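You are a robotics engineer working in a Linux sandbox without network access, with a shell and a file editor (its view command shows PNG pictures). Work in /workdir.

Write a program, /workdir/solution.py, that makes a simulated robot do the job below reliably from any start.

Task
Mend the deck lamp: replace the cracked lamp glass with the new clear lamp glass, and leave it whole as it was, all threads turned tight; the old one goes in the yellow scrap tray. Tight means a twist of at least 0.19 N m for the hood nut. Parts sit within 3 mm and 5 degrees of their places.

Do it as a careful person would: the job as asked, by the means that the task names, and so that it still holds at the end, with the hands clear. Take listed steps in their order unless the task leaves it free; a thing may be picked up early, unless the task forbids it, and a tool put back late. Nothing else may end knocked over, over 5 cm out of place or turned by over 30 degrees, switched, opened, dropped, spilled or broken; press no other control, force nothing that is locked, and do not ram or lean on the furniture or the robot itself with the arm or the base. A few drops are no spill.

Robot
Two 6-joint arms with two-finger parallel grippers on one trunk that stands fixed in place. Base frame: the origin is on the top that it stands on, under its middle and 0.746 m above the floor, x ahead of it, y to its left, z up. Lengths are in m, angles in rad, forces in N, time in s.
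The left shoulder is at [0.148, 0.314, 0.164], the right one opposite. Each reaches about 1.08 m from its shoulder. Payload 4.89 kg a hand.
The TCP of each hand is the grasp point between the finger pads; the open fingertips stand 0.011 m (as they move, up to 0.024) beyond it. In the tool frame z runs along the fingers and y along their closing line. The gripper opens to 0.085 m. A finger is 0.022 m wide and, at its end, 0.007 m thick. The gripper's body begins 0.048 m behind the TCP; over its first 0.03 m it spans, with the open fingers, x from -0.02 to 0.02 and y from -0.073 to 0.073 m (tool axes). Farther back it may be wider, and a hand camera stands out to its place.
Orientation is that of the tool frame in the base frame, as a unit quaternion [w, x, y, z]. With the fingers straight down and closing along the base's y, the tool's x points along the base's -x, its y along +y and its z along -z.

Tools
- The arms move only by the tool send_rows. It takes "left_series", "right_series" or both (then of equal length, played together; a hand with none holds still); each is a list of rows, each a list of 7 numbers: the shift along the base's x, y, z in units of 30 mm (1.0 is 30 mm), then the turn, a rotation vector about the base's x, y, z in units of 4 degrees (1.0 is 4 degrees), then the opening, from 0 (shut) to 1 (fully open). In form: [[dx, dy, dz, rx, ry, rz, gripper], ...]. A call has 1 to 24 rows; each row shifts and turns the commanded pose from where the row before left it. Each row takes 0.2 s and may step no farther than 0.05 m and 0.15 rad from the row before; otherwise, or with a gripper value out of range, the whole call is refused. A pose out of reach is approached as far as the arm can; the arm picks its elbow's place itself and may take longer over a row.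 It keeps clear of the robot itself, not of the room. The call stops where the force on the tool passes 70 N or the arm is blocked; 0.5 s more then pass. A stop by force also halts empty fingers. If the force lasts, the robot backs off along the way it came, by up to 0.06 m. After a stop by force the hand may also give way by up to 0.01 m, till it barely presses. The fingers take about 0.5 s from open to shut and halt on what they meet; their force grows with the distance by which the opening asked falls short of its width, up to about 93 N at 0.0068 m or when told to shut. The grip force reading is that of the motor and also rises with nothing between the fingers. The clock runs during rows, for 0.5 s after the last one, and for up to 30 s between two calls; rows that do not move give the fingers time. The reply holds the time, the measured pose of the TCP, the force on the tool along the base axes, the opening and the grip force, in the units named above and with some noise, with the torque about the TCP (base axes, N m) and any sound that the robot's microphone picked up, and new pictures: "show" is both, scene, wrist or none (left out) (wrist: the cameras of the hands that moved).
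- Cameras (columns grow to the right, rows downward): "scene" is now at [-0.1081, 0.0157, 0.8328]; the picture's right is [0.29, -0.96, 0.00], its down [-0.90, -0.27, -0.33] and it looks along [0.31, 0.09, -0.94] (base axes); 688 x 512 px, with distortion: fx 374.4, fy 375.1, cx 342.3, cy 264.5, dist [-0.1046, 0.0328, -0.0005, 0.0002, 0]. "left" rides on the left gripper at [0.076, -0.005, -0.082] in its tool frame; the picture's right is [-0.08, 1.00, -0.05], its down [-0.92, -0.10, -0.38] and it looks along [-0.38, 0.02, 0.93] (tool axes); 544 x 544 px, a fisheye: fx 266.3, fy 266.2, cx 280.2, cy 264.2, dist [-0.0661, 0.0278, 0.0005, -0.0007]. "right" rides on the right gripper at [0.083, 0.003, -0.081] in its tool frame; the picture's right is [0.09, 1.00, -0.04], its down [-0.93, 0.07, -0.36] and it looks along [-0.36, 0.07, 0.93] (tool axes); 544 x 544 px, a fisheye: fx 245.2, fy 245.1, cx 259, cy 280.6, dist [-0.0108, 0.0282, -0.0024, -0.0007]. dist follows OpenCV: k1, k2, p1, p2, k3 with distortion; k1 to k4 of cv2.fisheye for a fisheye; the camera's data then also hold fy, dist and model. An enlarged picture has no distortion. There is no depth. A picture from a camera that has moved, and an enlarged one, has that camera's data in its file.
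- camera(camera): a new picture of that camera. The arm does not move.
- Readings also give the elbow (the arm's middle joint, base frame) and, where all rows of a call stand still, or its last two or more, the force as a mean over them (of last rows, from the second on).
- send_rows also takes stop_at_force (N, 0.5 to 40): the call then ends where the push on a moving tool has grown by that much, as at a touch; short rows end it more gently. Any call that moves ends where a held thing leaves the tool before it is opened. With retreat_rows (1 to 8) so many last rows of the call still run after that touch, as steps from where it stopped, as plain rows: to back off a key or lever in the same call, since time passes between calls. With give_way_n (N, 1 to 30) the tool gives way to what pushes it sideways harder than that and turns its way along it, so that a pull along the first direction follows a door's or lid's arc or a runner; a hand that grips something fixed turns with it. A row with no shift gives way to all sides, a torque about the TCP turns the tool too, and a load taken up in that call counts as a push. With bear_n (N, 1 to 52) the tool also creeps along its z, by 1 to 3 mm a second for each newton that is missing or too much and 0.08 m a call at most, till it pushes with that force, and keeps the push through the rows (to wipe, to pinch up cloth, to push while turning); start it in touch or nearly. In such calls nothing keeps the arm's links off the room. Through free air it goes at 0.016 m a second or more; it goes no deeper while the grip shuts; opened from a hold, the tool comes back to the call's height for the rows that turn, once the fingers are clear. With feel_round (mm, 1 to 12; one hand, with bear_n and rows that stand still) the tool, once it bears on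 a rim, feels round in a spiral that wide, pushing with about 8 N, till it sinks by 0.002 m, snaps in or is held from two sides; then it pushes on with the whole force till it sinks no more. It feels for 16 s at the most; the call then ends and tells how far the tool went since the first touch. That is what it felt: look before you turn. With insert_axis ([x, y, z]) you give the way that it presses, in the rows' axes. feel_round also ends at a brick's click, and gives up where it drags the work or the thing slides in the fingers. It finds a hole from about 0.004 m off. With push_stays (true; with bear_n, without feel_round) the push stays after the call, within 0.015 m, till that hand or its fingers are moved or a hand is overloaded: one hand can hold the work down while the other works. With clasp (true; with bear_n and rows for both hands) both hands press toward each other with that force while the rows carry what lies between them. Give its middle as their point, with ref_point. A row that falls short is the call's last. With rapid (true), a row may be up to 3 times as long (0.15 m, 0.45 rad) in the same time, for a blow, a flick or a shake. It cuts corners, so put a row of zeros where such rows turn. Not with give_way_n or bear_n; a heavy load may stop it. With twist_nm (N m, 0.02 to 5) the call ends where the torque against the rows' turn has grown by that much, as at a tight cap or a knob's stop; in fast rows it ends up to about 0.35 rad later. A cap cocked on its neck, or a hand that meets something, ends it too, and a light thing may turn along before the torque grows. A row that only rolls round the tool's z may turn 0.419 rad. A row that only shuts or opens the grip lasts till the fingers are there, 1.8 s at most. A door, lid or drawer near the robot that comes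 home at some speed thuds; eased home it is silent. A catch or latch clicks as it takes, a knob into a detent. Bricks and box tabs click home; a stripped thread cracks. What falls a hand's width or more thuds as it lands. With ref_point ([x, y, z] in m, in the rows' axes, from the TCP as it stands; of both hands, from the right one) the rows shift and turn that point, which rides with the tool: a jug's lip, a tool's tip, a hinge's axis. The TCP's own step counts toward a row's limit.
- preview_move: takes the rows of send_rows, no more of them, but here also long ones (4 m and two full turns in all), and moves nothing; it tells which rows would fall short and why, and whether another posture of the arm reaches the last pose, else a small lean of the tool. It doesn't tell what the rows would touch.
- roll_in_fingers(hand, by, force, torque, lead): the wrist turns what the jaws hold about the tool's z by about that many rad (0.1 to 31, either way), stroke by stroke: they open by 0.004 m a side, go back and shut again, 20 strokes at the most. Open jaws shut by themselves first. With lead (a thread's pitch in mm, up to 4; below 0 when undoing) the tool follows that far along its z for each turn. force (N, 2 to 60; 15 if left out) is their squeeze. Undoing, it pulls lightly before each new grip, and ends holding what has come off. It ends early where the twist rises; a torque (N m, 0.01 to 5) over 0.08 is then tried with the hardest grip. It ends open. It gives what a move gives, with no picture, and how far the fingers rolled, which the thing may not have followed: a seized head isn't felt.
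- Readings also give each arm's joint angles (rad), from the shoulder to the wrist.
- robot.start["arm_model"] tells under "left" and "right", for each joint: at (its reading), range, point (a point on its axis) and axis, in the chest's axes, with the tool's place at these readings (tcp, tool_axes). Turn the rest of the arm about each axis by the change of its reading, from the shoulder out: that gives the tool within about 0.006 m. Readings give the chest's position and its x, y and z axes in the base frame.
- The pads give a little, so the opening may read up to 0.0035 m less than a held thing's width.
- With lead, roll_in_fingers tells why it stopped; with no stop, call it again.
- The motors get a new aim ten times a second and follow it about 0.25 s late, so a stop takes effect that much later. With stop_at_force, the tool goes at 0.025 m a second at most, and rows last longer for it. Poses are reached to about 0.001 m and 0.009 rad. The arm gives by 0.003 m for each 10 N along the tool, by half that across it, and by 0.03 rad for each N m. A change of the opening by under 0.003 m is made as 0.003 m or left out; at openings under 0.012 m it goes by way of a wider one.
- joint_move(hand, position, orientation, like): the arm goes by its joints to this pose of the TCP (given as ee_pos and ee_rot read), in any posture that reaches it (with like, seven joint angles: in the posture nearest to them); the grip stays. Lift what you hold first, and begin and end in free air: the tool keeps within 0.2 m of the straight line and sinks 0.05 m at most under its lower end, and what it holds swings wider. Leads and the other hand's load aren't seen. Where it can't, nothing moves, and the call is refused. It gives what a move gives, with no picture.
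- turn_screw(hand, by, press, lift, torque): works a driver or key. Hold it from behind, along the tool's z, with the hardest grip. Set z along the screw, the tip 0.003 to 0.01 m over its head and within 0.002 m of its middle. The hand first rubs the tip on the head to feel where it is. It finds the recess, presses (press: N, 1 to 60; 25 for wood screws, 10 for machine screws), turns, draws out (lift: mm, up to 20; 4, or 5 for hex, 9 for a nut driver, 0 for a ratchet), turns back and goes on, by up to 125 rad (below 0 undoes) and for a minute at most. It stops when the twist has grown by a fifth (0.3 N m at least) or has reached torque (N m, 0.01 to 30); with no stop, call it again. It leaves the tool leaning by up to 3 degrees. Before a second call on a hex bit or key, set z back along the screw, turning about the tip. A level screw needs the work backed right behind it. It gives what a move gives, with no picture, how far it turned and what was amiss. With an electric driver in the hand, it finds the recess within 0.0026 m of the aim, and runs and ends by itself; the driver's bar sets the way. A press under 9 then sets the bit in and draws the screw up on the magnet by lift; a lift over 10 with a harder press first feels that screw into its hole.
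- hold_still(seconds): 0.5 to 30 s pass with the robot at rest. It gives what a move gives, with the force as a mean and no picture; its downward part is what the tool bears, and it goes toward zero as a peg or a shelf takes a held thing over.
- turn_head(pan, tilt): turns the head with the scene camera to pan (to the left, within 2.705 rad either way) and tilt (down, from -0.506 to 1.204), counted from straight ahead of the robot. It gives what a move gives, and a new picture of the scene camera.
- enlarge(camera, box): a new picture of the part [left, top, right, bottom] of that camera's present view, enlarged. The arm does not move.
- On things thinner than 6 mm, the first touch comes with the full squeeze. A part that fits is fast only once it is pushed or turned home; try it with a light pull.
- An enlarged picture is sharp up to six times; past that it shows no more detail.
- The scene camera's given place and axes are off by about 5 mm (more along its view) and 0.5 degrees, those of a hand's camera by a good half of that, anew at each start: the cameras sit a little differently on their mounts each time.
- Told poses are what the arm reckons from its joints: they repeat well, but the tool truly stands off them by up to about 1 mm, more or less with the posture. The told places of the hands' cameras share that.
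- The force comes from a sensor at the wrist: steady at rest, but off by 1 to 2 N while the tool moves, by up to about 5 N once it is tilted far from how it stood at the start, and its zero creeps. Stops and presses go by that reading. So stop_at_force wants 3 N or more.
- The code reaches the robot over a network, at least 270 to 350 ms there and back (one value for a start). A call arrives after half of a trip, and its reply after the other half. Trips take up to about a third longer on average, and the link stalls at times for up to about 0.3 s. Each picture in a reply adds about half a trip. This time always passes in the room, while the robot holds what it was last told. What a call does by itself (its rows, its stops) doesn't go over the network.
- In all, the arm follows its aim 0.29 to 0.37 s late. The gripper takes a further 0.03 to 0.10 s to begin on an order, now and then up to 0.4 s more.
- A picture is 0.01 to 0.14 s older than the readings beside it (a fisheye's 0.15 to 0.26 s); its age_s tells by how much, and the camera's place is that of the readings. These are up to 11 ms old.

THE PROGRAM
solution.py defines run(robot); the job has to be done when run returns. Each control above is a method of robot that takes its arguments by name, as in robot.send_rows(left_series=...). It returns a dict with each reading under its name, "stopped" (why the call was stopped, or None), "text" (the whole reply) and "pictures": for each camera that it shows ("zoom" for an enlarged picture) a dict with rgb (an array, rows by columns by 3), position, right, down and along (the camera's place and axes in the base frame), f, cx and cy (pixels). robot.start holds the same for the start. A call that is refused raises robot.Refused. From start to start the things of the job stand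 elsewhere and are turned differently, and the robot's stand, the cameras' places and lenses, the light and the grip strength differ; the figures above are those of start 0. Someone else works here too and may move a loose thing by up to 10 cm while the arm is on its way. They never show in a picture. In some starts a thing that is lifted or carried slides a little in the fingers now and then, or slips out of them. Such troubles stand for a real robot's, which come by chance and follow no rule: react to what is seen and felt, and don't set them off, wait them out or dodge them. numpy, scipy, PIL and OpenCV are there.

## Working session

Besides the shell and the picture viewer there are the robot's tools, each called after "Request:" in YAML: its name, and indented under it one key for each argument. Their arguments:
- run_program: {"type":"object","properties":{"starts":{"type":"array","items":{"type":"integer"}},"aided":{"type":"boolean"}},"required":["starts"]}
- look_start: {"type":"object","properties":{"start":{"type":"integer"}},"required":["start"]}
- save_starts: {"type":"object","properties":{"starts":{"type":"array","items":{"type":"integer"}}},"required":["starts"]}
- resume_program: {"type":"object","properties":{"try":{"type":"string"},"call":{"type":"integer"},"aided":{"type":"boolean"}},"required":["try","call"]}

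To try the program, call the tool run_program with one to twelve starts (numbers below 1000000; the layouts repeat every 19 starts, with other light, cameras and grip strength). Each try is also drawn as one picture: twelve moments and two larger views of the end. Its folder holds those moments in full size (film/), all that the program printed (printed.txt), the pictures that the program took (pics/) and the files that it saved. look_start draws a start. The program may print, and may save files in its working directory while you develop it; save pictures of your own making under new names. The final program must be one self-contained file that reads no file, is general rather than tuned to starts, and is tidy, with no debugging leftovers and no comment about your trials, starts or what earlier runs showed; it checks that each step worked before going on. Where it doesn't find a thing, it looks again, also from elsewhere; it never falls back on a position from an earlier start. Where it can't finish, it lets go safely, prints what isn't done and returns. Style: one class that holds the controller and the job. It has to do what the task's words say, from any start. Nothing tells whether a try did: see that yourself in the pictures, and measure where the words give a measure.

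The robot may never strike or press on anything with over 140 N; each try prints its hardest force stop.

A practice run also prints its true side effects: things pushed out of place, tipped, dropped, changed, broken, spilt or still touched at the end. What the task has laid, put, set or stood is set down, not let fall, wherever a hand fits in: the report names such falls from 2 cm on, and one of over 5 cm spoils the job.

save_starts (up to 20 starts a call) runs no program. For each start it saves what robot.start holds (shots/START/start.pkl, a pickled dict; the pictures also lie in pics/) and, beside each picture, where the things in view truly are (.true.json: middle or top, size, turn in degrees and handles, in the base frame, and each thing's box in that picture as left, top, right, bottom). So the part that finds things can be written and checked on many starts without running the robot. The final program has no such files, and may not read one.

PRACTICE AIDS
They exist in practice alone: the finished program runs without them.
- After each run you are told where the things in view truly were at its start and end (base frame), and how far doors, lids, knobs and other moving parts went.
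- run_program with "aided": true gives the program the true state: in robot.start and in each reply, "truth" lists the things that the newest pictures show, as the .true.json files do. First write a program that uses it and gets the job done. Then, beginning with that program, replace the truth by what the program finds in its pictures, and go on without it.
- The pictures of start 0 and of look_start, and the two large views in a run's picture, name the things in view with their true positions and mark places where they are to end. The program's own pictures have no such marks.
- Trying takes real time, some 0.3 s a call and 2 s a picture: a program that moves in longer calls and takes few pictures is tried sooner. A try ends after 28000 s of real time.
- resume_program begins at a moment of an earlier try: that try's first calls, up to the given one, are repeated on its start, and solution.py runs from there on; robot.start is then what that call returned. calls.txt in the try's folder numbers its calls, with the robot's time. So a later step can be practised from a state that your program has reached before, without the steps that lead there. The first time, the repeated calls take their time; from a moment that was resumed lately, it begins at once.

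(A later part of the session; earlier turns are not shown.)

```bash
cd /workdir/dev; wc -l src/*.py; cat src/00_head.py src/01_shapes.py src/02_parts.py src/05_init.py
```

```text
   55 src/00_head.py
  136 src/01_shapes.py
   35 src/02_parts.py
   76 src/05_init.py
  236 src/10_arm.py
  211 src/20_eye.py
  444 src/30_hand.py
  196 src/40_job.py
 1389 total
"""Mends the deck lamp: nuts and hood off, cracked glass to the tray, clear glass in, hood and nuts on."""
from contextlib import suppress
from functools import partial

import cv2
import numpy as np
from scipy import ndimage
from scipy.optimize import least_squares
from scipy.sparse.csgraph import dijkstra
from scipy.spatial.distance import cdist
from scipy.spatial.transform import Rotation

TIGHT = .4           # N m on a nut, well above the 0.19 that is asked for
HOLD_FORCE = 28.0    # N with which the left hand presses the lamp on the table
LEANS = {"cracked glass": [.26], "clear glass": [0, -.13]}    # rad: they keep the wrist off the nearer shoulder
UP = np.array([0.0, 0.0, 1.0])
DEG = np.pi / 180
SIDE = {"left": -1.0, "right": 1.0}
AXES = ("right", "down", "along")
REST = {"left": np.array([-2.3, .12, .77, 0, np.pi / 2, 0]), "right": np.array([0, .2, .62, 0, np.pi / 2, 0])}
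KNUCKLES, GUARD = slice(45, 47), .011    # the robot keeps the left arm this much farther from these balls of the right hand
CELL = .004
GRID = np.stack(np.meshgrid(np.arange(-.2, .8, CELL), np.arange(-.8, .8, CELL), 0, indexing="ij"), -1)[:, :, 0]
MAST = np.vstack([np.c_[np.linspace([-.015, 0, .1], [-.155, 0, .8], 28), np.full(28, .027)],
                  np.c_[np.linspace([-.12, 0, .085], [.04, 0, .085], 6), np.full(6, .038)],
                  [[-.13, 0, .87, .09]]])


def unit(v):
    return v / np.linalg.norm(v, axis=-1, keepdims=True)


def dot(a, b):
    return (a * b).sum(-1)


def level(angle):
    """The level unit vector at this angle from the base's x."""
    return np.stack([np.cos(angle), np.sin(angle), np.zeros_like(angle)], -1)


def spin(vector):
    return Rotation.from_rotvec(vector).as_matrix()


def down(yaw, lean=0.0):
    """Tool axes with the fingers down, turned by yaw and leaning about the closing line."""
    return spin(yaw * UP) @ np.diag([-1.0, 1.0, -1.0]) @ spin([0, lean, 0])


def tips(width):
    """How far the fingertips stand beyond the TCP at this opening."""
    return np.sqrt(.0575 ** 2 - (width / 2 - .0055) ** 2) - .033


def circle(r, z, count=40):
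    """Outline points of a level circle, in mm: x, y, z, radius, angle, share of the near side, slope, facing."""
    return [(0, 0, z, r, a, 0, 0, 1) for a in np.linspace(0, 2 * np.pi, count, endpoint=False)]


def front(r, z, count=16, far=0):
    """The half of a level circle that is turned to the camera, or away from it."""
    return [(0, 0, z, r, np.pi * far, share, 0, 1) for share in np.linspace(-.9, .9, count)]


def flanks(r, low, high, count=6):
    """The two sides of an upright cylinder, as the camera sees them."""
    return [(0, 0, z, r, 0, side, np.pi / 2, 1) for z in np.linspace(low, high, count) for side in (-1, 1)]


def edge(a, b, count=8):
    dx, dy, dz = np.subtract(b, a)
    direction = (np.arctan2(dy, dx) - np.pi / 2, 0, np.arctan2(dz, np.hypot(dx, dy)))
    return [(*point, 0, *direction, 0) for point in np.linspace(a, b, count)]


def moved(shape, x=0.0, y=0.0, z=0.0):
    return [(q[0] + x, q[1] + y, q[2] + z, *q[3:]) for q in shape]


def project(picture, points):
    c = (points - picture["position"]) @ np.array([picture["right"], picture["down"], picture["along"]]).T
    off = np.hypot(c[..., 0], c[..., 1]) + 1e-9
    k = picture.get("dist", np.zeros(5))
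    if picture.get("model") == "fisheye":
        t = np.arctan2(off, c[..., 2])
    else:
        t, k = np.minimum(off / np.maximum(c[..., 2], 1e-3), 20), [k[0], k[1], k[4], 0]
    gain = t * np.polyval([*k[::-1], 1], t * t) / off
    return np.stack([picture["f"] * c[..., 0] * gain + picture["cx"],
                     picture.get("fy", picture["f"]) * c[..., 1] * gain + picture["cy"]], -1)


def sample(image, pixels):
    return cv2.remap(image, pixels.astype(np.float32), None, cv2.INTER_LINEAR)


def edges(picture):
    """Thin edges, each as the cosine and sine of twice its direction."""
    if "edges" not in picture:
        smooth = cv2.GaussianBlur(picture["rgb"].astype(np.float32), (0, 0), .7 if "model" in picture else 1.4)
        dx, dy = cv2.Scharr(smooth, -1, 1, 0), cv2.Scharr(smooth, -1, 0, 1)
        tensor = ((dx + 1j * dy) ** 2).sum(-1)
        slope = np.sqrt(tensor)
        noise = max(np.median(np.abs(slope)), 12.0)
        thin = cv2.Canny(slope.real.astype(np.int16), slope.imag.astype(np.int16), 2 * noise, 3.5 * noise, L2gradient=True)
        field = (thin > 0) * tensor / (np.abs(tensor) + (3 * noise) ** 2)
        picture["edges"] = np.dstack([field.real, field.imag]).astype(np.float32)
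    return picture["edges"]


def frame(pose):
    """The axes of a pose (x, y, z, yaw, tilt about x, tilt about y, size)."""
    return Rotation.from_euler("ZXY", pose[..., 3:6]).as_matrix()


def lies(pose):
    """Whether a pose is that of a part on its side."""
    return pose[5] > 1


def outline(shape, poses, eye):
    """Points and tangents of a shape at these poses, seen from an eye."""
    x, y, z, r, angle, share, slope, facing = np.array(shape).T
    axes = frame(poses)
    size = poses[:, 6:] / 1000
    seen = np.einsum("ni,nij->nj", eye - poses[:, :3], axes) / size
    dx, dy = seen[:, :1] - x, seen[:, 1:2] - y
    angle = angle + facing * np.arctan2(dy, dx) + share * np.arccos(np.minimum(r / np.hypot(dx, dy), .7))
    cos, sin = np.cos(angle), np.sin(angle)
    points = np.stack([x + r * cos, y + r * sin, z + 0 * cos], -1) * size[..., None]
    tangents = np.stack([-sin * np.cos(slope), cos * np.cos(slope), np.sin(slope) + 0 * cos], -1)
    return poses[:, None, :3] + points @ axes.transpose(0, 2, 1), tangents @ axes.transpose(0, 2, 1)


def support(picture, shape, poses, blur):
    """For each pose, the share of the shape's outline that lies on edges of the picture."""
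    field, shares = cv2.GaussianBlur(edges(picture), (0, 0), blur) * (2.4 * blur), []
    for some in np.array_split(poses, len(poses) // 500 + 1):
        points, tangents = outline(shape, some, picture["position"])
        pixels = project(picture, points)
        u, v = np.moveaxis(unit(project(picture, points + 2e-4 * tangents) - pixels + 1e-9), -1, 0)
        cos, sin = np.moveaxis(sample(field, pixels), -1, 0)
        shares.append(np.clip(cos * (v * v - u * u) - 2 * sin * u * v, -.3, 1.1).mean(1))
    return np.concatenate(shares)


def match(picture, shape, guess, span, random, count=3000):
    """The pose within a span of the guess at which the shape fits the picture best, and how well it fits."""
    guess, span = np.asarray(guess, float), np.asarray(span, float)
    pixels = project(picture, outline(shape, guess + np.eye(8, 7, -1) * 1e-3, picture["position"])[0])
    per_pixel = 1e-3 / (np.linalg.norm(pixels[1:] - pixels[0], axis=-1).mean(1) + 1e-6)
    blur = 1.5
    while np.prod(np.maximum(span / per_pixel / blur, 1)) > count:
        blur *= 1.1
    poses = np.vstack([guess, guess + random.uniform(-1, 1, (count, 7)) * span])
    while True:
        score = support(picture, shape, poses, max(blur, 1.3))
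        poses = poses[np.argsort(-score)]
        if blur < .3:
            return poses[:5].mean(0), score.max()
        if blur > 1.3:
            cells = np.floor(poses[:, :4] / per_pixel[:4] / blur / 2)
            poses = poses[np.sort(np.unique(cells, axis=0, return_index=True)[1])[:50]]
        else:
            poses = poses[:16]
        steps = random.normal(size=(12 * len(poses), 7)) * np.minimum(.8 * blur * per_pixel, span / 2)
        poses = np.clip(np.vstack([poses, np.repeat(poses, 12, 0) + steps]), guess - span, guess + span)
        blur *= .78


def coloured(picture, z, hue, spread, saturation):
    """The cells of GRID, at a height, that show a colour once the picture is balanced on the green top."""
    points = GRID + z * UP
    pixels = project(picture, points)
    pixels[unit(points - picture["position"]) @ picture["along"] < .55] = -9
    rgb = sample(cv2.GaussianBlur(picture["rgb"].astype(np.float32), (0, 0), .8), pixels)
    lit = rgb[(rgb.min(-1) > 35) & (np.linalg.norm(GRID - [.25, 0, 0], axis=-1) < .45)]
    greenness = lit[:, 1] / lit[:, [0, 2]].max(1)
    top = np.median(lit[greenness >= np.percentile(greenness, 70)], axis=0)
    h, s, v = np.moveaxis(cv2.cvtColor(rgb / top * np.float32([.4, .49, .38]), cv2.COLOR_RGB2HSV), -1, 0)
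    return (np.abs((h - hue + 180) % 360 - 180) < spread) & (s > saturation) & (v > .1)


def blobs(mask):
    """The connected patches of a mask as points of GRID, the largest first."""
    labels = ndimage.label(mask)[0]
    sizes = np.bincount(labels.ravel())[1:]
    return [GRID[labels == i + 1] for i in np.argsort(-sizes)[:12]]


# Outlines and measures of the things in mm, at size 1. Nuts, posts and glasses count from their top,
# the hood from the top of its arms, the lamp and the leaflet from the table.
POST_Y, POST_Z, PITCH = 62.5, 157.0, .001
NUT = circle(13.2, 0) + front(14, -.85, 20) + front(14, -14.5) + circle(4.15, 0, 16) + front(3.63, -.52, 8, far=1)
LYING_NUT = circle(13.4, 0, 24) + circle(4.15, 0, 8) + front(14, -14.5, 20) + flanks(14, -13, -2, 10)
POST = circle(2.16, 0, 20) + front(3.25, -1.8, 8, far=1) + flanks(3.25, -12, -3)
COLLAR = circle(8, -21.2, 24) + front(8, -27, 8)
GLASS = circle(30.2, 0) + circle(26.9, 0) + flanks(30.2, -80, -10, 8) + front(30.2, -86)
LYING_GLASS = circle(30.2, 0, 24) + flanks(30.2, -82, -4, 20) + front(30.2, -86)
HOOD = circle(42, 0, 36) + circle(11.8, 50.6, 20) + front(19.4, 43.3, 10)
NUTTED_HOOD = HOOD + moved(circle(13.6, 15, 24), y=POST_Y) + moved(circle(13.6, 15, 24), y=-POST_Y)
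TANK = front(81, 5) + circle(81, 32) + moved(circle(9.45, 54.6, 16), x=57.5)
OPEN_LAMP = TANK + circle(35.5, 59.5) + circle(32.4, 59.5, 20)
LEAFLET = edge((-92, -200, 0), (-92, 200, 0), 30) + edge((48, -200, 253), (48, 200, 253), 20)
for end in (-1, 1):
    HOOD += moved(circle(4.35, 0, 10), y=POST_Y * end) + edge((-12, 75.4 * end, 0), (12, 75.4 * end, 0))
    HOOD += edge((13.8, 45 * end, 0), (13.8, 74 * end, 0)) + edge((-13.8, 45 * end, 0), (-13.8, 74 * end, 0))
    LEAFLET += edge((-92, 200 * end, 0), (48, 200 * end, 253), 25)
    OPEN_LAMP += moved((POST + COLLAR)[::2], y=POST_Y * end, z=POST_Z)
HOODED_LAMP = TANK + moved(HOOD, z=143)
WHOLE_LAMP = TANK + moved(NUTTED_HOOD, z=143)

# seat: height on the lamp; foot: height on the table; width and depth: where the fingertips take it;
# free: the lift that frees it from the lamp; pillars (y, radius, top) and balls (y, z, radius): its bulk.
KINDS = {
    "nut": dict(shape=NUT, seat=158, foot=15, top=0, width=28, depth=-11.5, free=16,
                pillars=[(0, 15, 0)], balls=[(0, -7, 15)]),
    "hood": dict(shape=HOOD, seat=143, foot=14, top=51, width=39, depth=24, free=23,
                 pillars=[(0, 42, 11), (0, 20, 51), (-60, 20, 0), (60, 20, 0)],
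                 balls=[(0, 22, 42), (-60, 6, 20), (60, 6, 20)]),
    "glass": dict(shape=GLASS, seat=136, foot=86, top=0, width=60.4, depth=-28, free=14,
                  pillars=[(0, 31, 0)], balls=[(0, -22, 34), (0, -43, 34), (0, -62, 34)])}
NUTS = ("right nut", "left nut")


class LampJob:
    def __init__(self, robot):
        self.robot, self.now = robot, robot.start
        self.random = np.random.default_rng(0)
        self.width = {hand: self.now[hand + "_gripper_width"] for hand in SIDE}
        self.squeeze = {hand: 0.0 for hand in SIDE}
        self.load = {hand: [] for hand in SIDE}
        self.aim = {hand: self.pose(hand) for hand in SIDE}
        self.first_pose = self.pose()
        self.lenses = dict(robot.start["pictures"])
        self.mount = {"scene": np.zeros(6), "right": np.zeros(6)}
        self.table, self.size = 0.0, 1.0
        self.leaflet = np.array([[-1, 0, 0, -2.0]])
        self.walls = np.array([[-1, 0, 0, -2.0], [0, -1, 0, -.72], [0, 1, 0, -.72]])
        self.posts = None           # the tips of the lamp's right and left post
        self.tray = None            # the tray's outline
        self.bare = None            # the cells of GRID that show the table
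        self.fitted = {*NUTS, "hood", "cracked glass"}
        self.loose = {}             # poses of the parts that are not on the lamp
        self.held = None            # the part in the right hand: name, place and axes in the tool frame
        self.unloaded = None        # the left hand's force reading from before it pressed on the lamp

    # ---------------------------------------------------------------- what is where

    def measure(self, name, key):
        return np.array(KINDS[name.split()[-1]][key]) * self.size / 1000

    def shape(self, name, lying=False):
        if lying:
            return LYING_NUT if name in NUTS else LYING_GLASS
        return NUTTED_HOOD if name == "hood" and self.fitted >= set(NUTS) else KINDS[name.split()[-1]]["shape"]

    def lamp(self):
        dx, dy, _ = self.posts[1] - self.posts[0]
        return np.array([*self.posts.mean(0)[:2], self.table, np.arctan2(-dx, dy), 0, 0, self.size])

    def set_lamp(self, pose):
        self.posts = pose[:3] + np.array([(0, -POST_Y, POST_Z), (0, POST_Y, POST_Z)]) @ frame(pose).T * pose[6] / 1000

    def seat(self, name):
        """The pose of a part when it is home on the lamp."""
        pose = self.lamp()
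        pose[2] += self.measure(name, "seat")
        if name in NUTS:
            pose[:2] = self.posts[NUTS.index(name), :2]
        return pose

    def place(self, name):
        return self.seat(name) if name in self.fitted else self.loose[name]

    def middle(self, name, pose):
        return pose[:3] - frame(pose)[:, 2] * self.measure(name, "foot") / 2

    def pillars(self, name, pose):
        if lies(pose):
            width, length = self.measure(name, "width"), self.measure(name, "foot")
            return [(*self.middle(name, pose)[:2], np.hypot(width, length) / 2, self.table + width)]
        return [(*(pose[:3] + y * level(pose[3] + np.pi / 2))[:2], r, pose[2] + top)
                for y, r, top in self.measure(name, "pillars")]

    def things(self):
        """What stands on the table, as upright pillars (x, y, radius, top)."""
        things, s = {"mast": [(0, 0, .055, .03)]}, self.size
        if self.posts is not None:
            lamp = self.lamp()
            things["tank"] = [(*lamp[:2], .081 * s, self.table + .047 * s)]
            things["fittings"] = [(*(lamp[:3] + .0575 * s * level(lamp[3]))[:2], .01, self.table + .055 * s),
                                  (*lamp[:2], .018, self.table + .09 * s)]
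            things["posts"] = [(x, y, .008, z) for x, y, z in self.posts]
            things.update({name: self.pillars(name, self.place(name)) for name in (*sorted(self.fitted), *self.loose)})
        if self.tray is not None:
            corners = cv2.boxPoints(cv2.minAreaRect(self.tray * 1000)) / 1000
            rim = np.linspace(corners, np.roll(corners, 1, 0), 6, endpoint=False).reshape(-1, 2)
            things["tray"] = [(x, y, .004, self.table + .033) for x, y in rim]
        return things
```

```bash
cd /workdir/dev; cat src/10_arm.py src/20_eye.py
```

```text
    # ---------------------------------------------------------------- arm geometry

    @staticmethod
    def posture(hand, p, R):
        """Tool poses as (heading, wrist reach, wrist height, wrist pitch, wrist bend, roll)."""
        side, z = SIDE[hand], R[..., 2]
        w = p - .242 * z - [.06, -.42 * side, .164]
        with np.errstate(invalid="ignore"):
            heading = np.arctan2(w[..., 1], w[..., 0]) - side * np.arcsin(.134 / np.hypot(w[..., 0], w[..., 1]))
        u, n = level(heading), side * level(heading + np.pi / 2)
        pitch = np.arctan2(-dot(z, u), -z[..., 2])
        a = np.cos(pitch)[..., None] * u - np.sin(pitch)[..., None] * UP
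        w = w - .1 * a
        roll = side * np.arctan2(dot(R[..., 0], np.cross(a, z)), -dot(R[..., 0], a))
        return np.stack([heading, dot(w, u), w[..., 2], pitch, np.arccos(np.clip(dot(z, n), -1, 1)), roll], -1)

    @staticmethod
    def links(hand, postures):
        """The tool's pose, whether the joints allow it, and the arm's links as rods."""
        side = SIDE[hand]
        heading, reach, height, pitch, bend, roll = (postures[..., i, None] for i in range(6))
        u, n = level(heading[..., 0]), side * level(heading[..., 0] + np.pi / 2)
        with np.errstate(invalid="ignore"):
            fold = np.arccos((reach ** 2 + height ** 2 - .425 ** 2 - .392 ** 2) / (2 * .425 * .392))
        lean = np.arctan2(reach, height) - np.arctan2(.392 * np.sin(fold), .425 + .392 * np.cos(fold))
        shoulder = np.array([.06, -.42 * side, .164]) + 0 * u
        elbow = shoulder + .007 * n + .425 * (np.sin(lean) * u + np.cos(lean) * UP)
        wrist = shoulder + .007 * n + reach * u + height * UP
        a = np.cos(pitch) * u - np.sin(pitch) * UP
        flange = wrist + .127 * n + .1 * a
        z = np.cos(bend) * n - np.sin(bend) * (np.sin(pitch) * u + np.cos(pitch) * UP)
        x = np.sin(side * roll) * np.cross(a, z) - np.cos(roll) * a
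        joints = np.concatenate([heading, lean, fold, lean + fold - pitch, bend, roll], -1)
        allowed = ((joints > [-2.9, -1.6, .3, -1.1, .4, -3.0]) & (joints < [2.9, 1.9, 2.76, 4.7, 2.72, 3.0])).all(-1)
        allowed &= np.hypot(reach, np.maximum(height + .08, 0))[..., 0] > .167
        rods = [(shoulder - .1 * UP, shoulder + .02 * UP, (.09, .065, .065), 3), (shoulder + .05 * n, shoulder + .13 * n, .06, 3),
                (shoulder + .13 * n, elbow + .13 * n, .087, 10), (elbow + .013 * n, elbow + .133 * n, .058, 3),
                (elbow, wrist + .04 * (wrist - elbow), .055, 10), (wrist - .01 * n, wrist + .12 * n, .042, 4),
                (flange - .11 * a, flange - .04 * a, .042, 2), (flange - .02 * z, flange + .135 * z, .042, 5)]
        return flange + .242 * z, np.stack([x, np.cross(z, x), z], -1), allowed, rods

    def balls(self, hand, postures, width=None, load=None):
        """The arm, the hand and its load as balls: centres, radii and whether the joints allow it."""
        p, R, allowed, rods = self.links(hand, postures)
        half = (self.width[hand] if width is None else width) / 2
        end = tips(2 * half)
        tool = [(0, 0, -.07, .032), (.081, 0, -.104, .03), (.05, 0, -.12, .025), (-.045, 0, -.09, .02), (-.045, 0, -.12, .02)]
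        for y, z, r in ((.05, -.072, .027), (half / 2 + .035, -.048, .021), (half + .015, -.026, .018),
                        (half + .003, end - .027, .013), (half + .001, end - .009, .012)):
            tool += [(0, y, z, r), (0, -y, z, r)]
        tool = np.array(tool + list(self.load[hand] if load is None else load))
        centres = [np.linspace(a, b, count, axis=-2) for a, b, _, count in rods]
        centres.append(p[..., None, :] + np.einsum("...ij,kj->...ki", R, tool[:, :3]))
        radii = [np.full(count, r) for _, _, r, count in rods] + [tool[:, 3]]
        return np.concatenate(centres, -2), np.concatenate(radii), allowed

    def gaps(self, hand, postures, width=None, load=None, skip=(), other=None):
        """Distances [posture, ball, obstacle]; the obstacles end with the pillars of the known things."""
        centres, radii, allowed = self.balls(hand, postures, width, load)
        flat = centres.reshape(-1, 3)
        if other is None:
            mate = "left" if hand == "right" else "right"
            other = np.column_stack(self.balls(mate, self.stance(mate))[:2])
        own = np.ones(centres.shape[:2])
        for first, near in ((29, slice(0, 16)), (40, slice(0, 30))):
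            apart = np.linalg.norm(centres[:, first:, None] - centres[:, None, near], axis=-1) - radii[near]
            own[:, first:] = apart.min(-1)
        pillars = np.array([q for name, group in self.things().items() if name not in skip for q in group])
        beside, above = cdist(flat[:, :2], pillars[:, :2]) - pillars[:, 2], flat[:, 2:] - pillars[:, 3]
        found = np.column_stack([
            own.ravel(), (cdist(flat, other[:, :3]) - other[:, 3]).min(1), (cdist(flat, MAST[:, :3]) - MAST[:, 3]).min(1),
            (flat @ self.leaflet[:, :3].T - self.leaflet[:, 3]).max(1), flat @ self.walls[:, :3].T - self.walls[:, 3],
            flat[:, 2] - self.table,
            np.hypot(np.maximum(beside, 0), np.maximum(above, 0)) + np.minimum(np.maximum(beside, above), 0)])
        found = found.reshape(*centres.shape[:2], -1) - radii[:, None]
        found[:, KNUCKLES, 1] -= GUARD * (hand == "right")
        found[:, :3] = 1
        found[~allowed] = -1
        return found

    def room(self, hand, poses, **options):
        """The least clearance at each of these tool poses, with the table left out."""
        postures = self.posture(hand, np.array([p for p, _ in poses]), np.array([R for _, R in poses]))
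        found = self.gaps(hand, postures, **options)
        found[:, 51:, 4 + len(self.walls)] = 1
        return found.min((1, 2))

    def between(self, hand, a, b, step):
        """Postures from a to b, such that nothing on the arm moves much more than a step at a time."""
        centres = self.balls(hand, np.linspace(a, b, 6))[0]
        longest = 5 * np.nan_to_num(np.linalg.norm(np.diff(centres, axis=0), axis=-1)).max()
        return np.linspace(a, b, int(longest / step) + 2)

    def route(self, hand, goal, margin=.018):
        """A short and low chain of postures to the goal that keeps clear of everything, or None."""
        ends = np.array([self.stance(hand), goal])
        at_ends = self.gaps(hand, ends)
        if at_ends[1].min() < -.02:
            return None
        need = np.minimum(at_ends.min(0), margin) - .003
        upright = np.abs(ends[:, 3:5] - [0, np.pi / 2]).max() < .4
        scatter = np.array([.25, .08, .08, 0, 0, .3] if upright else [.35, .08, .1, .4, .3, .4])
        nodes = np.vstack([ends + [0, 0, rise, 0, 0, 0] for rise in (0, .02, .04, .07, .1, .14, .19, .25)])
        for count in (40, 120, 240):
            extra = ends[0] + self.random.uniform(-.1, 1.1, (count, 1)) * (ends[1] - ends[0])
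            extra += self.random.normal(size=(count, 6)) * scatter + [0, 0, .05, 0, 0, 0]
            nodes = np.vstack([nodes, extra])
            nodes = nodes[(self.gaps(hand, nodes) >= need).all((1, 2))]
            p = self.links(hand, nodes)[0]
            cost = cdist(p, p) + .08 * cdist(nodes[:, [0, 3, 4, 5]], nodes[:, [0, 3, 4, 5]]) + .04
            if self.load[hand]:
                cost *= 1 + 4 * (p[:, None, 2] + p[None, :, 2])
            clear = set()
            for _ in range(400):
                before = dijkstra(cost, indices=1, return_predecessors=True)[1]
                if before[0] < 0:
                    break
                chain = [0]
                while chain[-1] != 1:
                    chain.append(before[chain[-1]])
                for i, j in zip(chain, chain[1:]):
                    if (i, j) not in clear and (self.gaps(hand, self.between(hand, nodes[i], nodes[j], .018)) < need).any():
                        cost[i, j] = cost[j, i] = 0
                        break
                    clear.add((i, j))
                else:
                    return nodes[chain]
        return None

    # ---------------------------------------------------------------- motion

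    def call(self, name, **arguments):
        reply = getattr(self.robot, name)(**arguments)
        if "right_ee_pos" in reply:
            self.now = reply
        return reply

    def pose(self, hand="right"):
        w, x, y, z = self.now[hand + "_ee_rot"]
        return np.array(self.now[hand + "_ee_pos"]), Rotation.from_quat([x, y, z, w]).as_matrix()

    def stance(self, hand):
        return self.posture(hand, *self.pose(hand))

    def force(self, hand="right"):
        return np.array(self.now.get(hand + "_mean force", self.now[hand + "_force"]))

    def row(self, hand="right", shift=(0, 0, 0), turn=(0, 0, 0), width=None):
        """One row, from a shift in m, a turn in rad and the opening in m that is to be kept from then on."""
        if width is not None:
            self.width[hand] = float(np.clip(width, 0, .085))
        asked = self.width[hand] - self.squeeze[hand]
        return [*(float(v) / .03 for v in shift), *(float(v) / DEG / 4 for v in turn), float(np.clip(asked / .085, 0, 1))]

    def send(self, hand, rows, **options):
        """Plays rows and keeps track of the commanded pose; returns why they were stopped or fell short, if so."""
        for i in range(0, len(rows), 24):
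            reply = self.call("send_rows", **{hand + "_series": rows[i:i + 24]}, show="none", **options)
            if reply["stopped"] or "out of reach" in reply["text"]:
                self.aim[hand] = self.pose(hand)
                return reply["stopped"] or "out of reach"
            for row in np.array(rows[i:i + 24]):
                p, R = self.aim[hand]
                self.aim[hand] = p + .03 * row[:3], spin(4 * DEG * row[3:6]) @ R
        return ""

    def anchor(self, hand):
        """After a move in free air, the commanded pose lies within the arm's precision of the measured one."""
        (p, R), (here, axes) = self.aim[hand], self.pose(hand)
        turn = Rotation.from_matrix(axes.T @ R).as_rotvec()
        self.aim[hand] = here + axes @ np.clip((p - here) @ axes, -.0006, .0006), axes @ spin(np.clip(turn, -.006, .006))

    def shift(self, hand, by, turn=(0, 0, 0), step=.025, rest=0, **options):
        """A straight move by a shift and a turn."""
        by, turn = np.asarray(by, float), np.asarray(turn, float)
        count = int(max(np.linalg.norm(by) / step, np.linalg.norm(turn) / .12)) + 1
        return self.send(hand, [self.row(hand, by / count, turn / count)] * count + [self.row(hand)] * rest, **options)

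    def line(self, hand, p, R=None, **options):
        """A straight move to a pose in free air."""
        here, axes = self.aim[hand]
        turn = np.zeros(3) if R is None else Rotation.from_matrix(R @ axes.T).as_rotvec()
        stopped = self.shift(hand, p - here, turn, **options)
        self.anchor(hand)
        return stopped

    def rows_along(self, hand, chain):
        rows = []
        for a, b in zip(chain, chain[1:]):
            postures = self.between(hand, a, b, .03 if self.load[hand] else .045)
            postures = np.linspace(a, b, max(len(postures), int(np.abs(b - a)[[0, 3, 4, 5]].max() / .12) + 2))
            p, R = self.links(hand, postures)[:2]
            turns = Rotation.from_matrix(R[1:] @ R[:-1].transpose(0, 2, 1)).as_rotvec()
            for by, turn in zip(np.diff(p, axis=0), turns):
                parts = int(max(np.linalg.norm(by) / .049, np.linalg.norm(turn) / .148)) + 1
                rows += [self.row(hand, by / parts, turn / parts)] * parts
            rows.append(self.row(hand))
        return rows[:-1]

    def travel(self, hand, p, R, needed=True):
        """Goes to a pose by a clear route; returns whether it got there with what it held."""
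        for _ in range(3):
            goal = self.posture(hand, p, R)
            chain = self.route(hand, goal)
            if chain is None:
                chain = self.route(hand, goal, .008)
            if chain is None:
                break
            chain[0] = self.posture(hand, *self.aim[hand])
            stopped = self.send(hand, self.rows_along(hand, chain))
            self.anchor(hand)
            if self.load[hand] and not self.holding():
                return False
            here, axes = self.pose(hand)
            if not stopped and np.linalg.norm(here - p) < .004 and np.abs(axes - R).max() < .03:
                return True
            if np.linalg.norm(self.force(hand)) > 12:
                self.shift(hand, .015 * unit(self.force(hand)), step=.005)
                break
            if hand == "right" and "other arm" in self.now["text"]:
                self.let_lamp_go()
        if needed:
            raise RuntimeError(f"there is no clear way for the {hand} arm")
        return False

    def rest(self, hand):
        """Takes an arm up and out of the scene camera's way; returns whether it still holds what it held."""
        return np.abs(self.stance(hand) - REST[hand]).max() < .03 or self.travel(hand, *self.links(hand, REST[hand])[:2])

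    def open(self, width, hand="right"):
        self.squeeze[hand], self.load[hand] = 0.0, []
        self.send(hand, [self.row(hand, width=width)])

    def holding(self):
        return abs(self.now["right_gripper_width"] - self.width["right"]) < .006 and self.now["right_grasp_force"] > 5


    # ---------------------------------------------------------------- seeing

    def corrected(self, picture, camera):
        """The picture with what is known of the error in its camera's mounting taken out."""
        axes = np.array([picture[key] for key in AXES])
        return dict(picture, position=picture["position"] + self.mount[camera][:3] @ axes,
                    **dict(zip(AXES, spin(self.mount[camera][3:]) @ axes)))

    def picture(self, camera):
        return self.corrected(self.call("camera", camera=camera)["pictures"][camera], camera)

    def lens(self, camera):
        """The data of a camera where it is now."""
        lens = self.corrected(self.lenses[camera], camera)
        if camera == "right":
            (p, R), (first_p, first_R) = self.pose(), self.first_pose
            lens["position"] = p + R @ first_R.T @ (lens["position"] - first_p)
            lens.update({key: R @ first_R.T @ lens[key] for key in AXES})
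        return lens

    def look(self, shape, guess, span, camera="right", count=3000, hidden=()):
        """Enlarges the view around a guess; returns the shape's best pose there and how well it fits."""
        lens, span = self.lens(camera), np.pad(span, (0, 7 - len(span)))
        corners = guess + span * [(x, y, z, 0, 0, 0, 1) for x in (-1, 1) for y in (-1, 1) for z in (-1, 1)]
        whole = np.array(lens["rgb"].shape[1::-1])
        pixels = np.clip(project(lens, outline(shape, corners, lens["position"])[0]).reshape(-1, 2), 0, whole)
        half = np.clip(np.ptp(pixels, axis=0).max() / 2 + 3, whole[1] / 12, whole[1] / 3)
        middle = np.clip((pixels.min(0) + pixels.max(0)) / 2, half, whole - half)
        box = [int(v) for v in (*(middle - half), *(middle + half))]
        picture = self.corrected(self.call("enlarge", camera=camera, box=box)["pictures"]["zoom"], camera)
        for name in hidden:
            covered = project(picture, outline(self.shape(name), self.place(name)[None], picture["position"])[0][0])
            cv2.fillConvexPoly(edges(picture), cv2.convexHull(covered.astype(np.int32)), 0)
        return match(picture, shape, guess, span, self.random, count)

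    def find(self, shape, guess, span, camera="right", least=.42, count=3000):
        """The shape's pose within a span of the guess, or None if it is not there."""
        pose, fit = self.look(shape, guess, span, camera, count)
        return pose if fit >= least else None

    def lamp_shape(self):
        return WHOLE_LAMP if self.fitted >= set(NUTS) else HOODED_LAMP if "hood" in self.fitted else OPEN_LAMP

    def spot_lamp(self):
        """Finds the lamp among the red things that the scene camera shows; returns its rough pose."""
        for pan in (None, 0.0, .6, -.6):
            if pan is not None:
                self.lenses["scene"] = self.call("turn_head", pan=pan, tilt=1.2)["pictures"]["scene"]
            red = ndimage.binary_closing(coloured(self.picture("scene"), self.table + .05, 4, 20, .5), iterations=2)
            for patch in blobs(red)[:3]:
                guess = np.array([*patch.mean(0)[:2], self.table, 0, 0, 0, .94])
                pose = self.find(self.lamp_shape(), guess, [.025, .025, 0, np.pi / 2, 0, 0, .12], "scene", .35, 30000)
                if pose is not None:
                    return pose
        raise RuntimeError("the lamp is not to be seen")

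    def spot_leaflet(self, picture):
        """Fences off the leaflet and all that lies behind it."""
        pose, fit = match(picture, LEAFLET, [.45, 0, self.table, 0, 0, 0, 1.05], [.2, .4, 0, .6, 0, 0, .13], self.random, 60000)
        if fit < .4:
            self.leaflet = np.array([[0, 0, 1, .3], [-1, 0, 0, -self.lamp()[0] - .16], [0, -1, 0, .25]])
            return
        normals = unit(np.array([(0, 1, 0), (0, -1, 0), (-253, 0, 140), (1, 0, 0), (0, 0, 1.0)]))
        offsets = dot(normals, np.array([(0, 200, 0), (0, -200, 0), (-92, 0, 0), (92, 0, 0), (0, 0, 253)]))
        normals = normals @ frame(pose).T
        self.leaflet = np.column_stack([normals, normals @ pose[:3] + offsets * pose[6] / 1000 + .005])
        self.walls[0, 3] = -pose[0] - .11

    def spot_tray(self, picture):
        """Takes the tray's outline from a picture; returns whether it shows the tray."""
        yellow = ndimage.binary_opening(coloured(picture, self.table + .025, 44, 14, .42), iterations=3)
        for patch in blobs(yellow):
            hull = cv2.convexHull(patch[:, :2].astype(np.float32))
            sides = cv2.minAreaRect(hull * 1000)[1]
            if min(sides) > 80 and max(sides) < 240:
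                self.tray = hull
                return True
        return False

    def scan(self, name, around, reach, camera="scene", lying=False):
        """The likeliest pose of a part that stands or lies on the table within reach of a point, and how well it fits."""
        guess = np.array([*around[:2], self.table + self.measure(name, "foot"), around[3], 0, 0, self.size])
        shape, turn = self.shape(name, lying), np.pi / 2 if name == "hood" else 0
        if lying:
            guess[2], guess[5], turn = self.table + self.measure(name, "width") / 2, np.pi / 2, np.pi
        others = [other for other in (*self.fitted, *self.loose) if other != name and (lying or self.shape(other) is shape)]
        rough, _ = self.look(shape, guess, [reach, reach, 0, turn], camera, 60000 if lying else 30000, others)
        return self.look(shape, rough, [.01, .01, 0, turn / 10], camera)

    def scans(self, name, around):
        """Yields ever wider scans for a part: from the head, then with the hand's camera from several sides."""
        ways = (False,) if name == "hood" else (False, True)
        self.rest("right")
        yield [self.scan(name, around, .13)], .6
        self.let_lamp_go()
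        yield [self.scan(name, around, reach, lying=lying) for lying in ways for reach in (.07, .15)], .6
        aside = [around + [dx, dy, 0, 0, 0, 0, 0] for dx, dy in ((0, .15), (.15, .3), (.15, 0), (0, -.15), (.2, -.3))]
        yield [self.scan(name, point, .15, lying=lying) for lying in ways for point in aside], .55
        for dx, dy, yaw in ((0, .1, 90), (-.05, 0, 170), (.1, 0, 20), (0, .25, 90), (.08, .12, 150)):
            view = np.array([around[0] + dx, around[1] + dy, .25]), down(yaw * DEG)
            if self.room("right", [view])[0] > .015 and self.travel("right", *view, needed=False):
                below = [*self.lens("right")["position"], around[3]]
                yield [self.scan(name, below, .15, "right", lying) for lying in ways], .55
        yield [], .42

    def search(self, name, around):
        """Looks for a part till the best fit at a place where the hand can get is good enough."""
        self.fitted.discard(name)
        self.loose.pop(name, None)
        best, best_fit = None, 0.0
        for found, enough in self.scans(name, around):
            for pose, fit in found:
                fit -= .08 * lies(pose)
                beside = np.linalg.norm((self.middle(name, pose) - self.lamp()[:3])[:2]) > .08 * self.size
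                if fit > best_fit and beside and self.grips(name, pose, False)[1].max() > -.03:
                    best, best_fit = pose, fit
            if best_fit >= enough:
                self.loose[name] = best
                return
        raise RuntimeError(f"the {name} is not to be seen")

    def sight_lamp(self, ends=()):
        """Takes the lamp's place, and that of these bare posts, from the hand's camera; returns whether it is there."""
        pose = self.find(self.lamp_shape(), self.lamp(), [.012, .012, 0, .15], least=.3)
        if pose is not None:
            self.set_lamp(pose)
        reach, missed = .01 if pose is None else .004, not ends
        for end in ends:
            tip = self.find(POST, np.array([*self.posts[end], *self.lamp()[3:]]), [reach, reach], least=.5)
            if tip is None:
                missed = True
            else:
                self.posts[end] = tip[:3]
        return pose is not None or not missed

    def sight_lamp_again(self):
        """Finds a lamp that is no longer where it was."""
        self.rest("right")
        self.let_lamp_go()
        self.set_lamp(np.array([*self.spot_lamp()[:6], self.size]))

    def sight_held(self):
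        """Sees how the held part sits in the fingers; returns whether it is still there."""
        name, offset, axes = self.held
        p, R = self.pose()
        guess = np.array([*(p + R @ offset), *Rotation.from_matrix(R @ axes).as_euler("ZXY"), self.size])
        for wide in (1, 2.5):
            span = np.array([.004, .004, .011, .03 * (name == "hood"), .03, .1]) * wide
            pose = self.find(self.shape(name), guess, span, count=int(12000 * wide))
            if pose is not None:
                self.held = name, R.T @ (pose[:3] - p), R.T @ frame(pose)
                return True
        return False

    # ---------------------------------------------------------------- calibration

    def view_nuts(self):
        """Looks at the nuts from several sides: (end, camera's place, camera's axes, nut in the camera's frame at size 1)."""
        sights, span = [], [.02, .02, .02]
        for along, rise, yaw, ends in ((0, .075, 90, [0]), (0, .035, 48, [0]), (0, .035, 132, [0]), (0, .03, 90, [0]),
                                       (.5, .075, 90, [0, 1]), (.5, .075, 170, [0, 1])):
            views = [(self.posts[0] + share * (self.posts[1] - self.posts[0]) + rise * UP, down(self.lamp()[3] + yaw * DEG))
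                     for share in along - np.array([0, .15, .3, .45])]
            room = np.minimum(self.room("right", views, skip=("posts", *self.fitted)), .022) - .0015 * np.arange(4)
            if room.max() < .003 or not self.travel("right", *views[room.argmax()], needed=False):
                continue
            for end in ends:
                pose = self.find(NUT, self.seat(NUTS[end]), span, least=.5, count=6000)
                if pose is None:
                    continue
                lens = self.lens("right")
                axes = np.array([lens[key] for key in AXES])
                if not sights:
                    error, span = pose[:3] - self.seat(NUTS[end])[:3], [.012, .012, .008]
                    self.posts, self.table = self.posts + error, self.table + error[2]
                sights.append((end, lens["position"], axes, axes @ (pose[:3] - lens["position"]) / self.size))
            if not sights:
                break
        return sights

    def calibrate(self):
        """Finds the hand camera's true mounting, the lamp's size and the posts' places; returns whether all agrees."""
        sights = self.view_nuts()
        if len(sights) < 5 or len({sight[0] for sight in sights}) < 2:
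            return False
        ends, eyes, axes, seen = (np.array(column) for column in zip(*sights))

        def errors(x):
            tops = np.column_stack([x[6:10].reshape(2, 2), [x[10], x[10]]])
            miss = np.einsum("nij,nj->ni", axes, tops[ends] - eyes) - x[:3] - x[11] * seen @ spin(x[3:6])
            miss -= .7 * unit(seen) * dot(miss, unit(seen))[:, None]
            apart = np.linalg.norm(tops[1] - tops[0]) - 2 * POST_Y * x[11] / 1000
            return np.r_[miss.ravel(), apart, x[:3] @ axes[0] @ UP, .02 * x[3:6]] * 1000

        fit = least_squares(errors, np.r_[np.zeros(6), self.posts[:, :2].ravel(), self.posts[0, 2], self.size],
                            loss="soft_l1", f_scale=.2)
        if np.abs(fit.fun).max() > 1.5:
            return False
        self.size, top = fit.x[11], fit.x[10]
        self.table = top - self.measure("nut", "seat")
        self.posts = np.column_stack([fit.x[6:10].reshape(2, 2), np.full(2, self.table + POST_Z * self.size / 1000)])
        self.open(.014)
        self.travel("right", self.seat(NUTS[0])[:3] + (tips(.014) + .012) * UP, down(self.lamp()[3] + np.pi / 2))
        touched = self.shift("right", -.024 * UP, step=.0012, stop_at_force=3)
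        error = (self.pose()[0][2] - tips(.014) + .0005 - top) * UP
        self.shift("right", .02 * UP)
        if touched:
            self.mount["right"] += fit.x[:6] + np.r_[axes[0] @ error, 0, 0, 0]
            self.posts, self.table = self.posts + error, self.table + error[2]
        return bool(touched)
```

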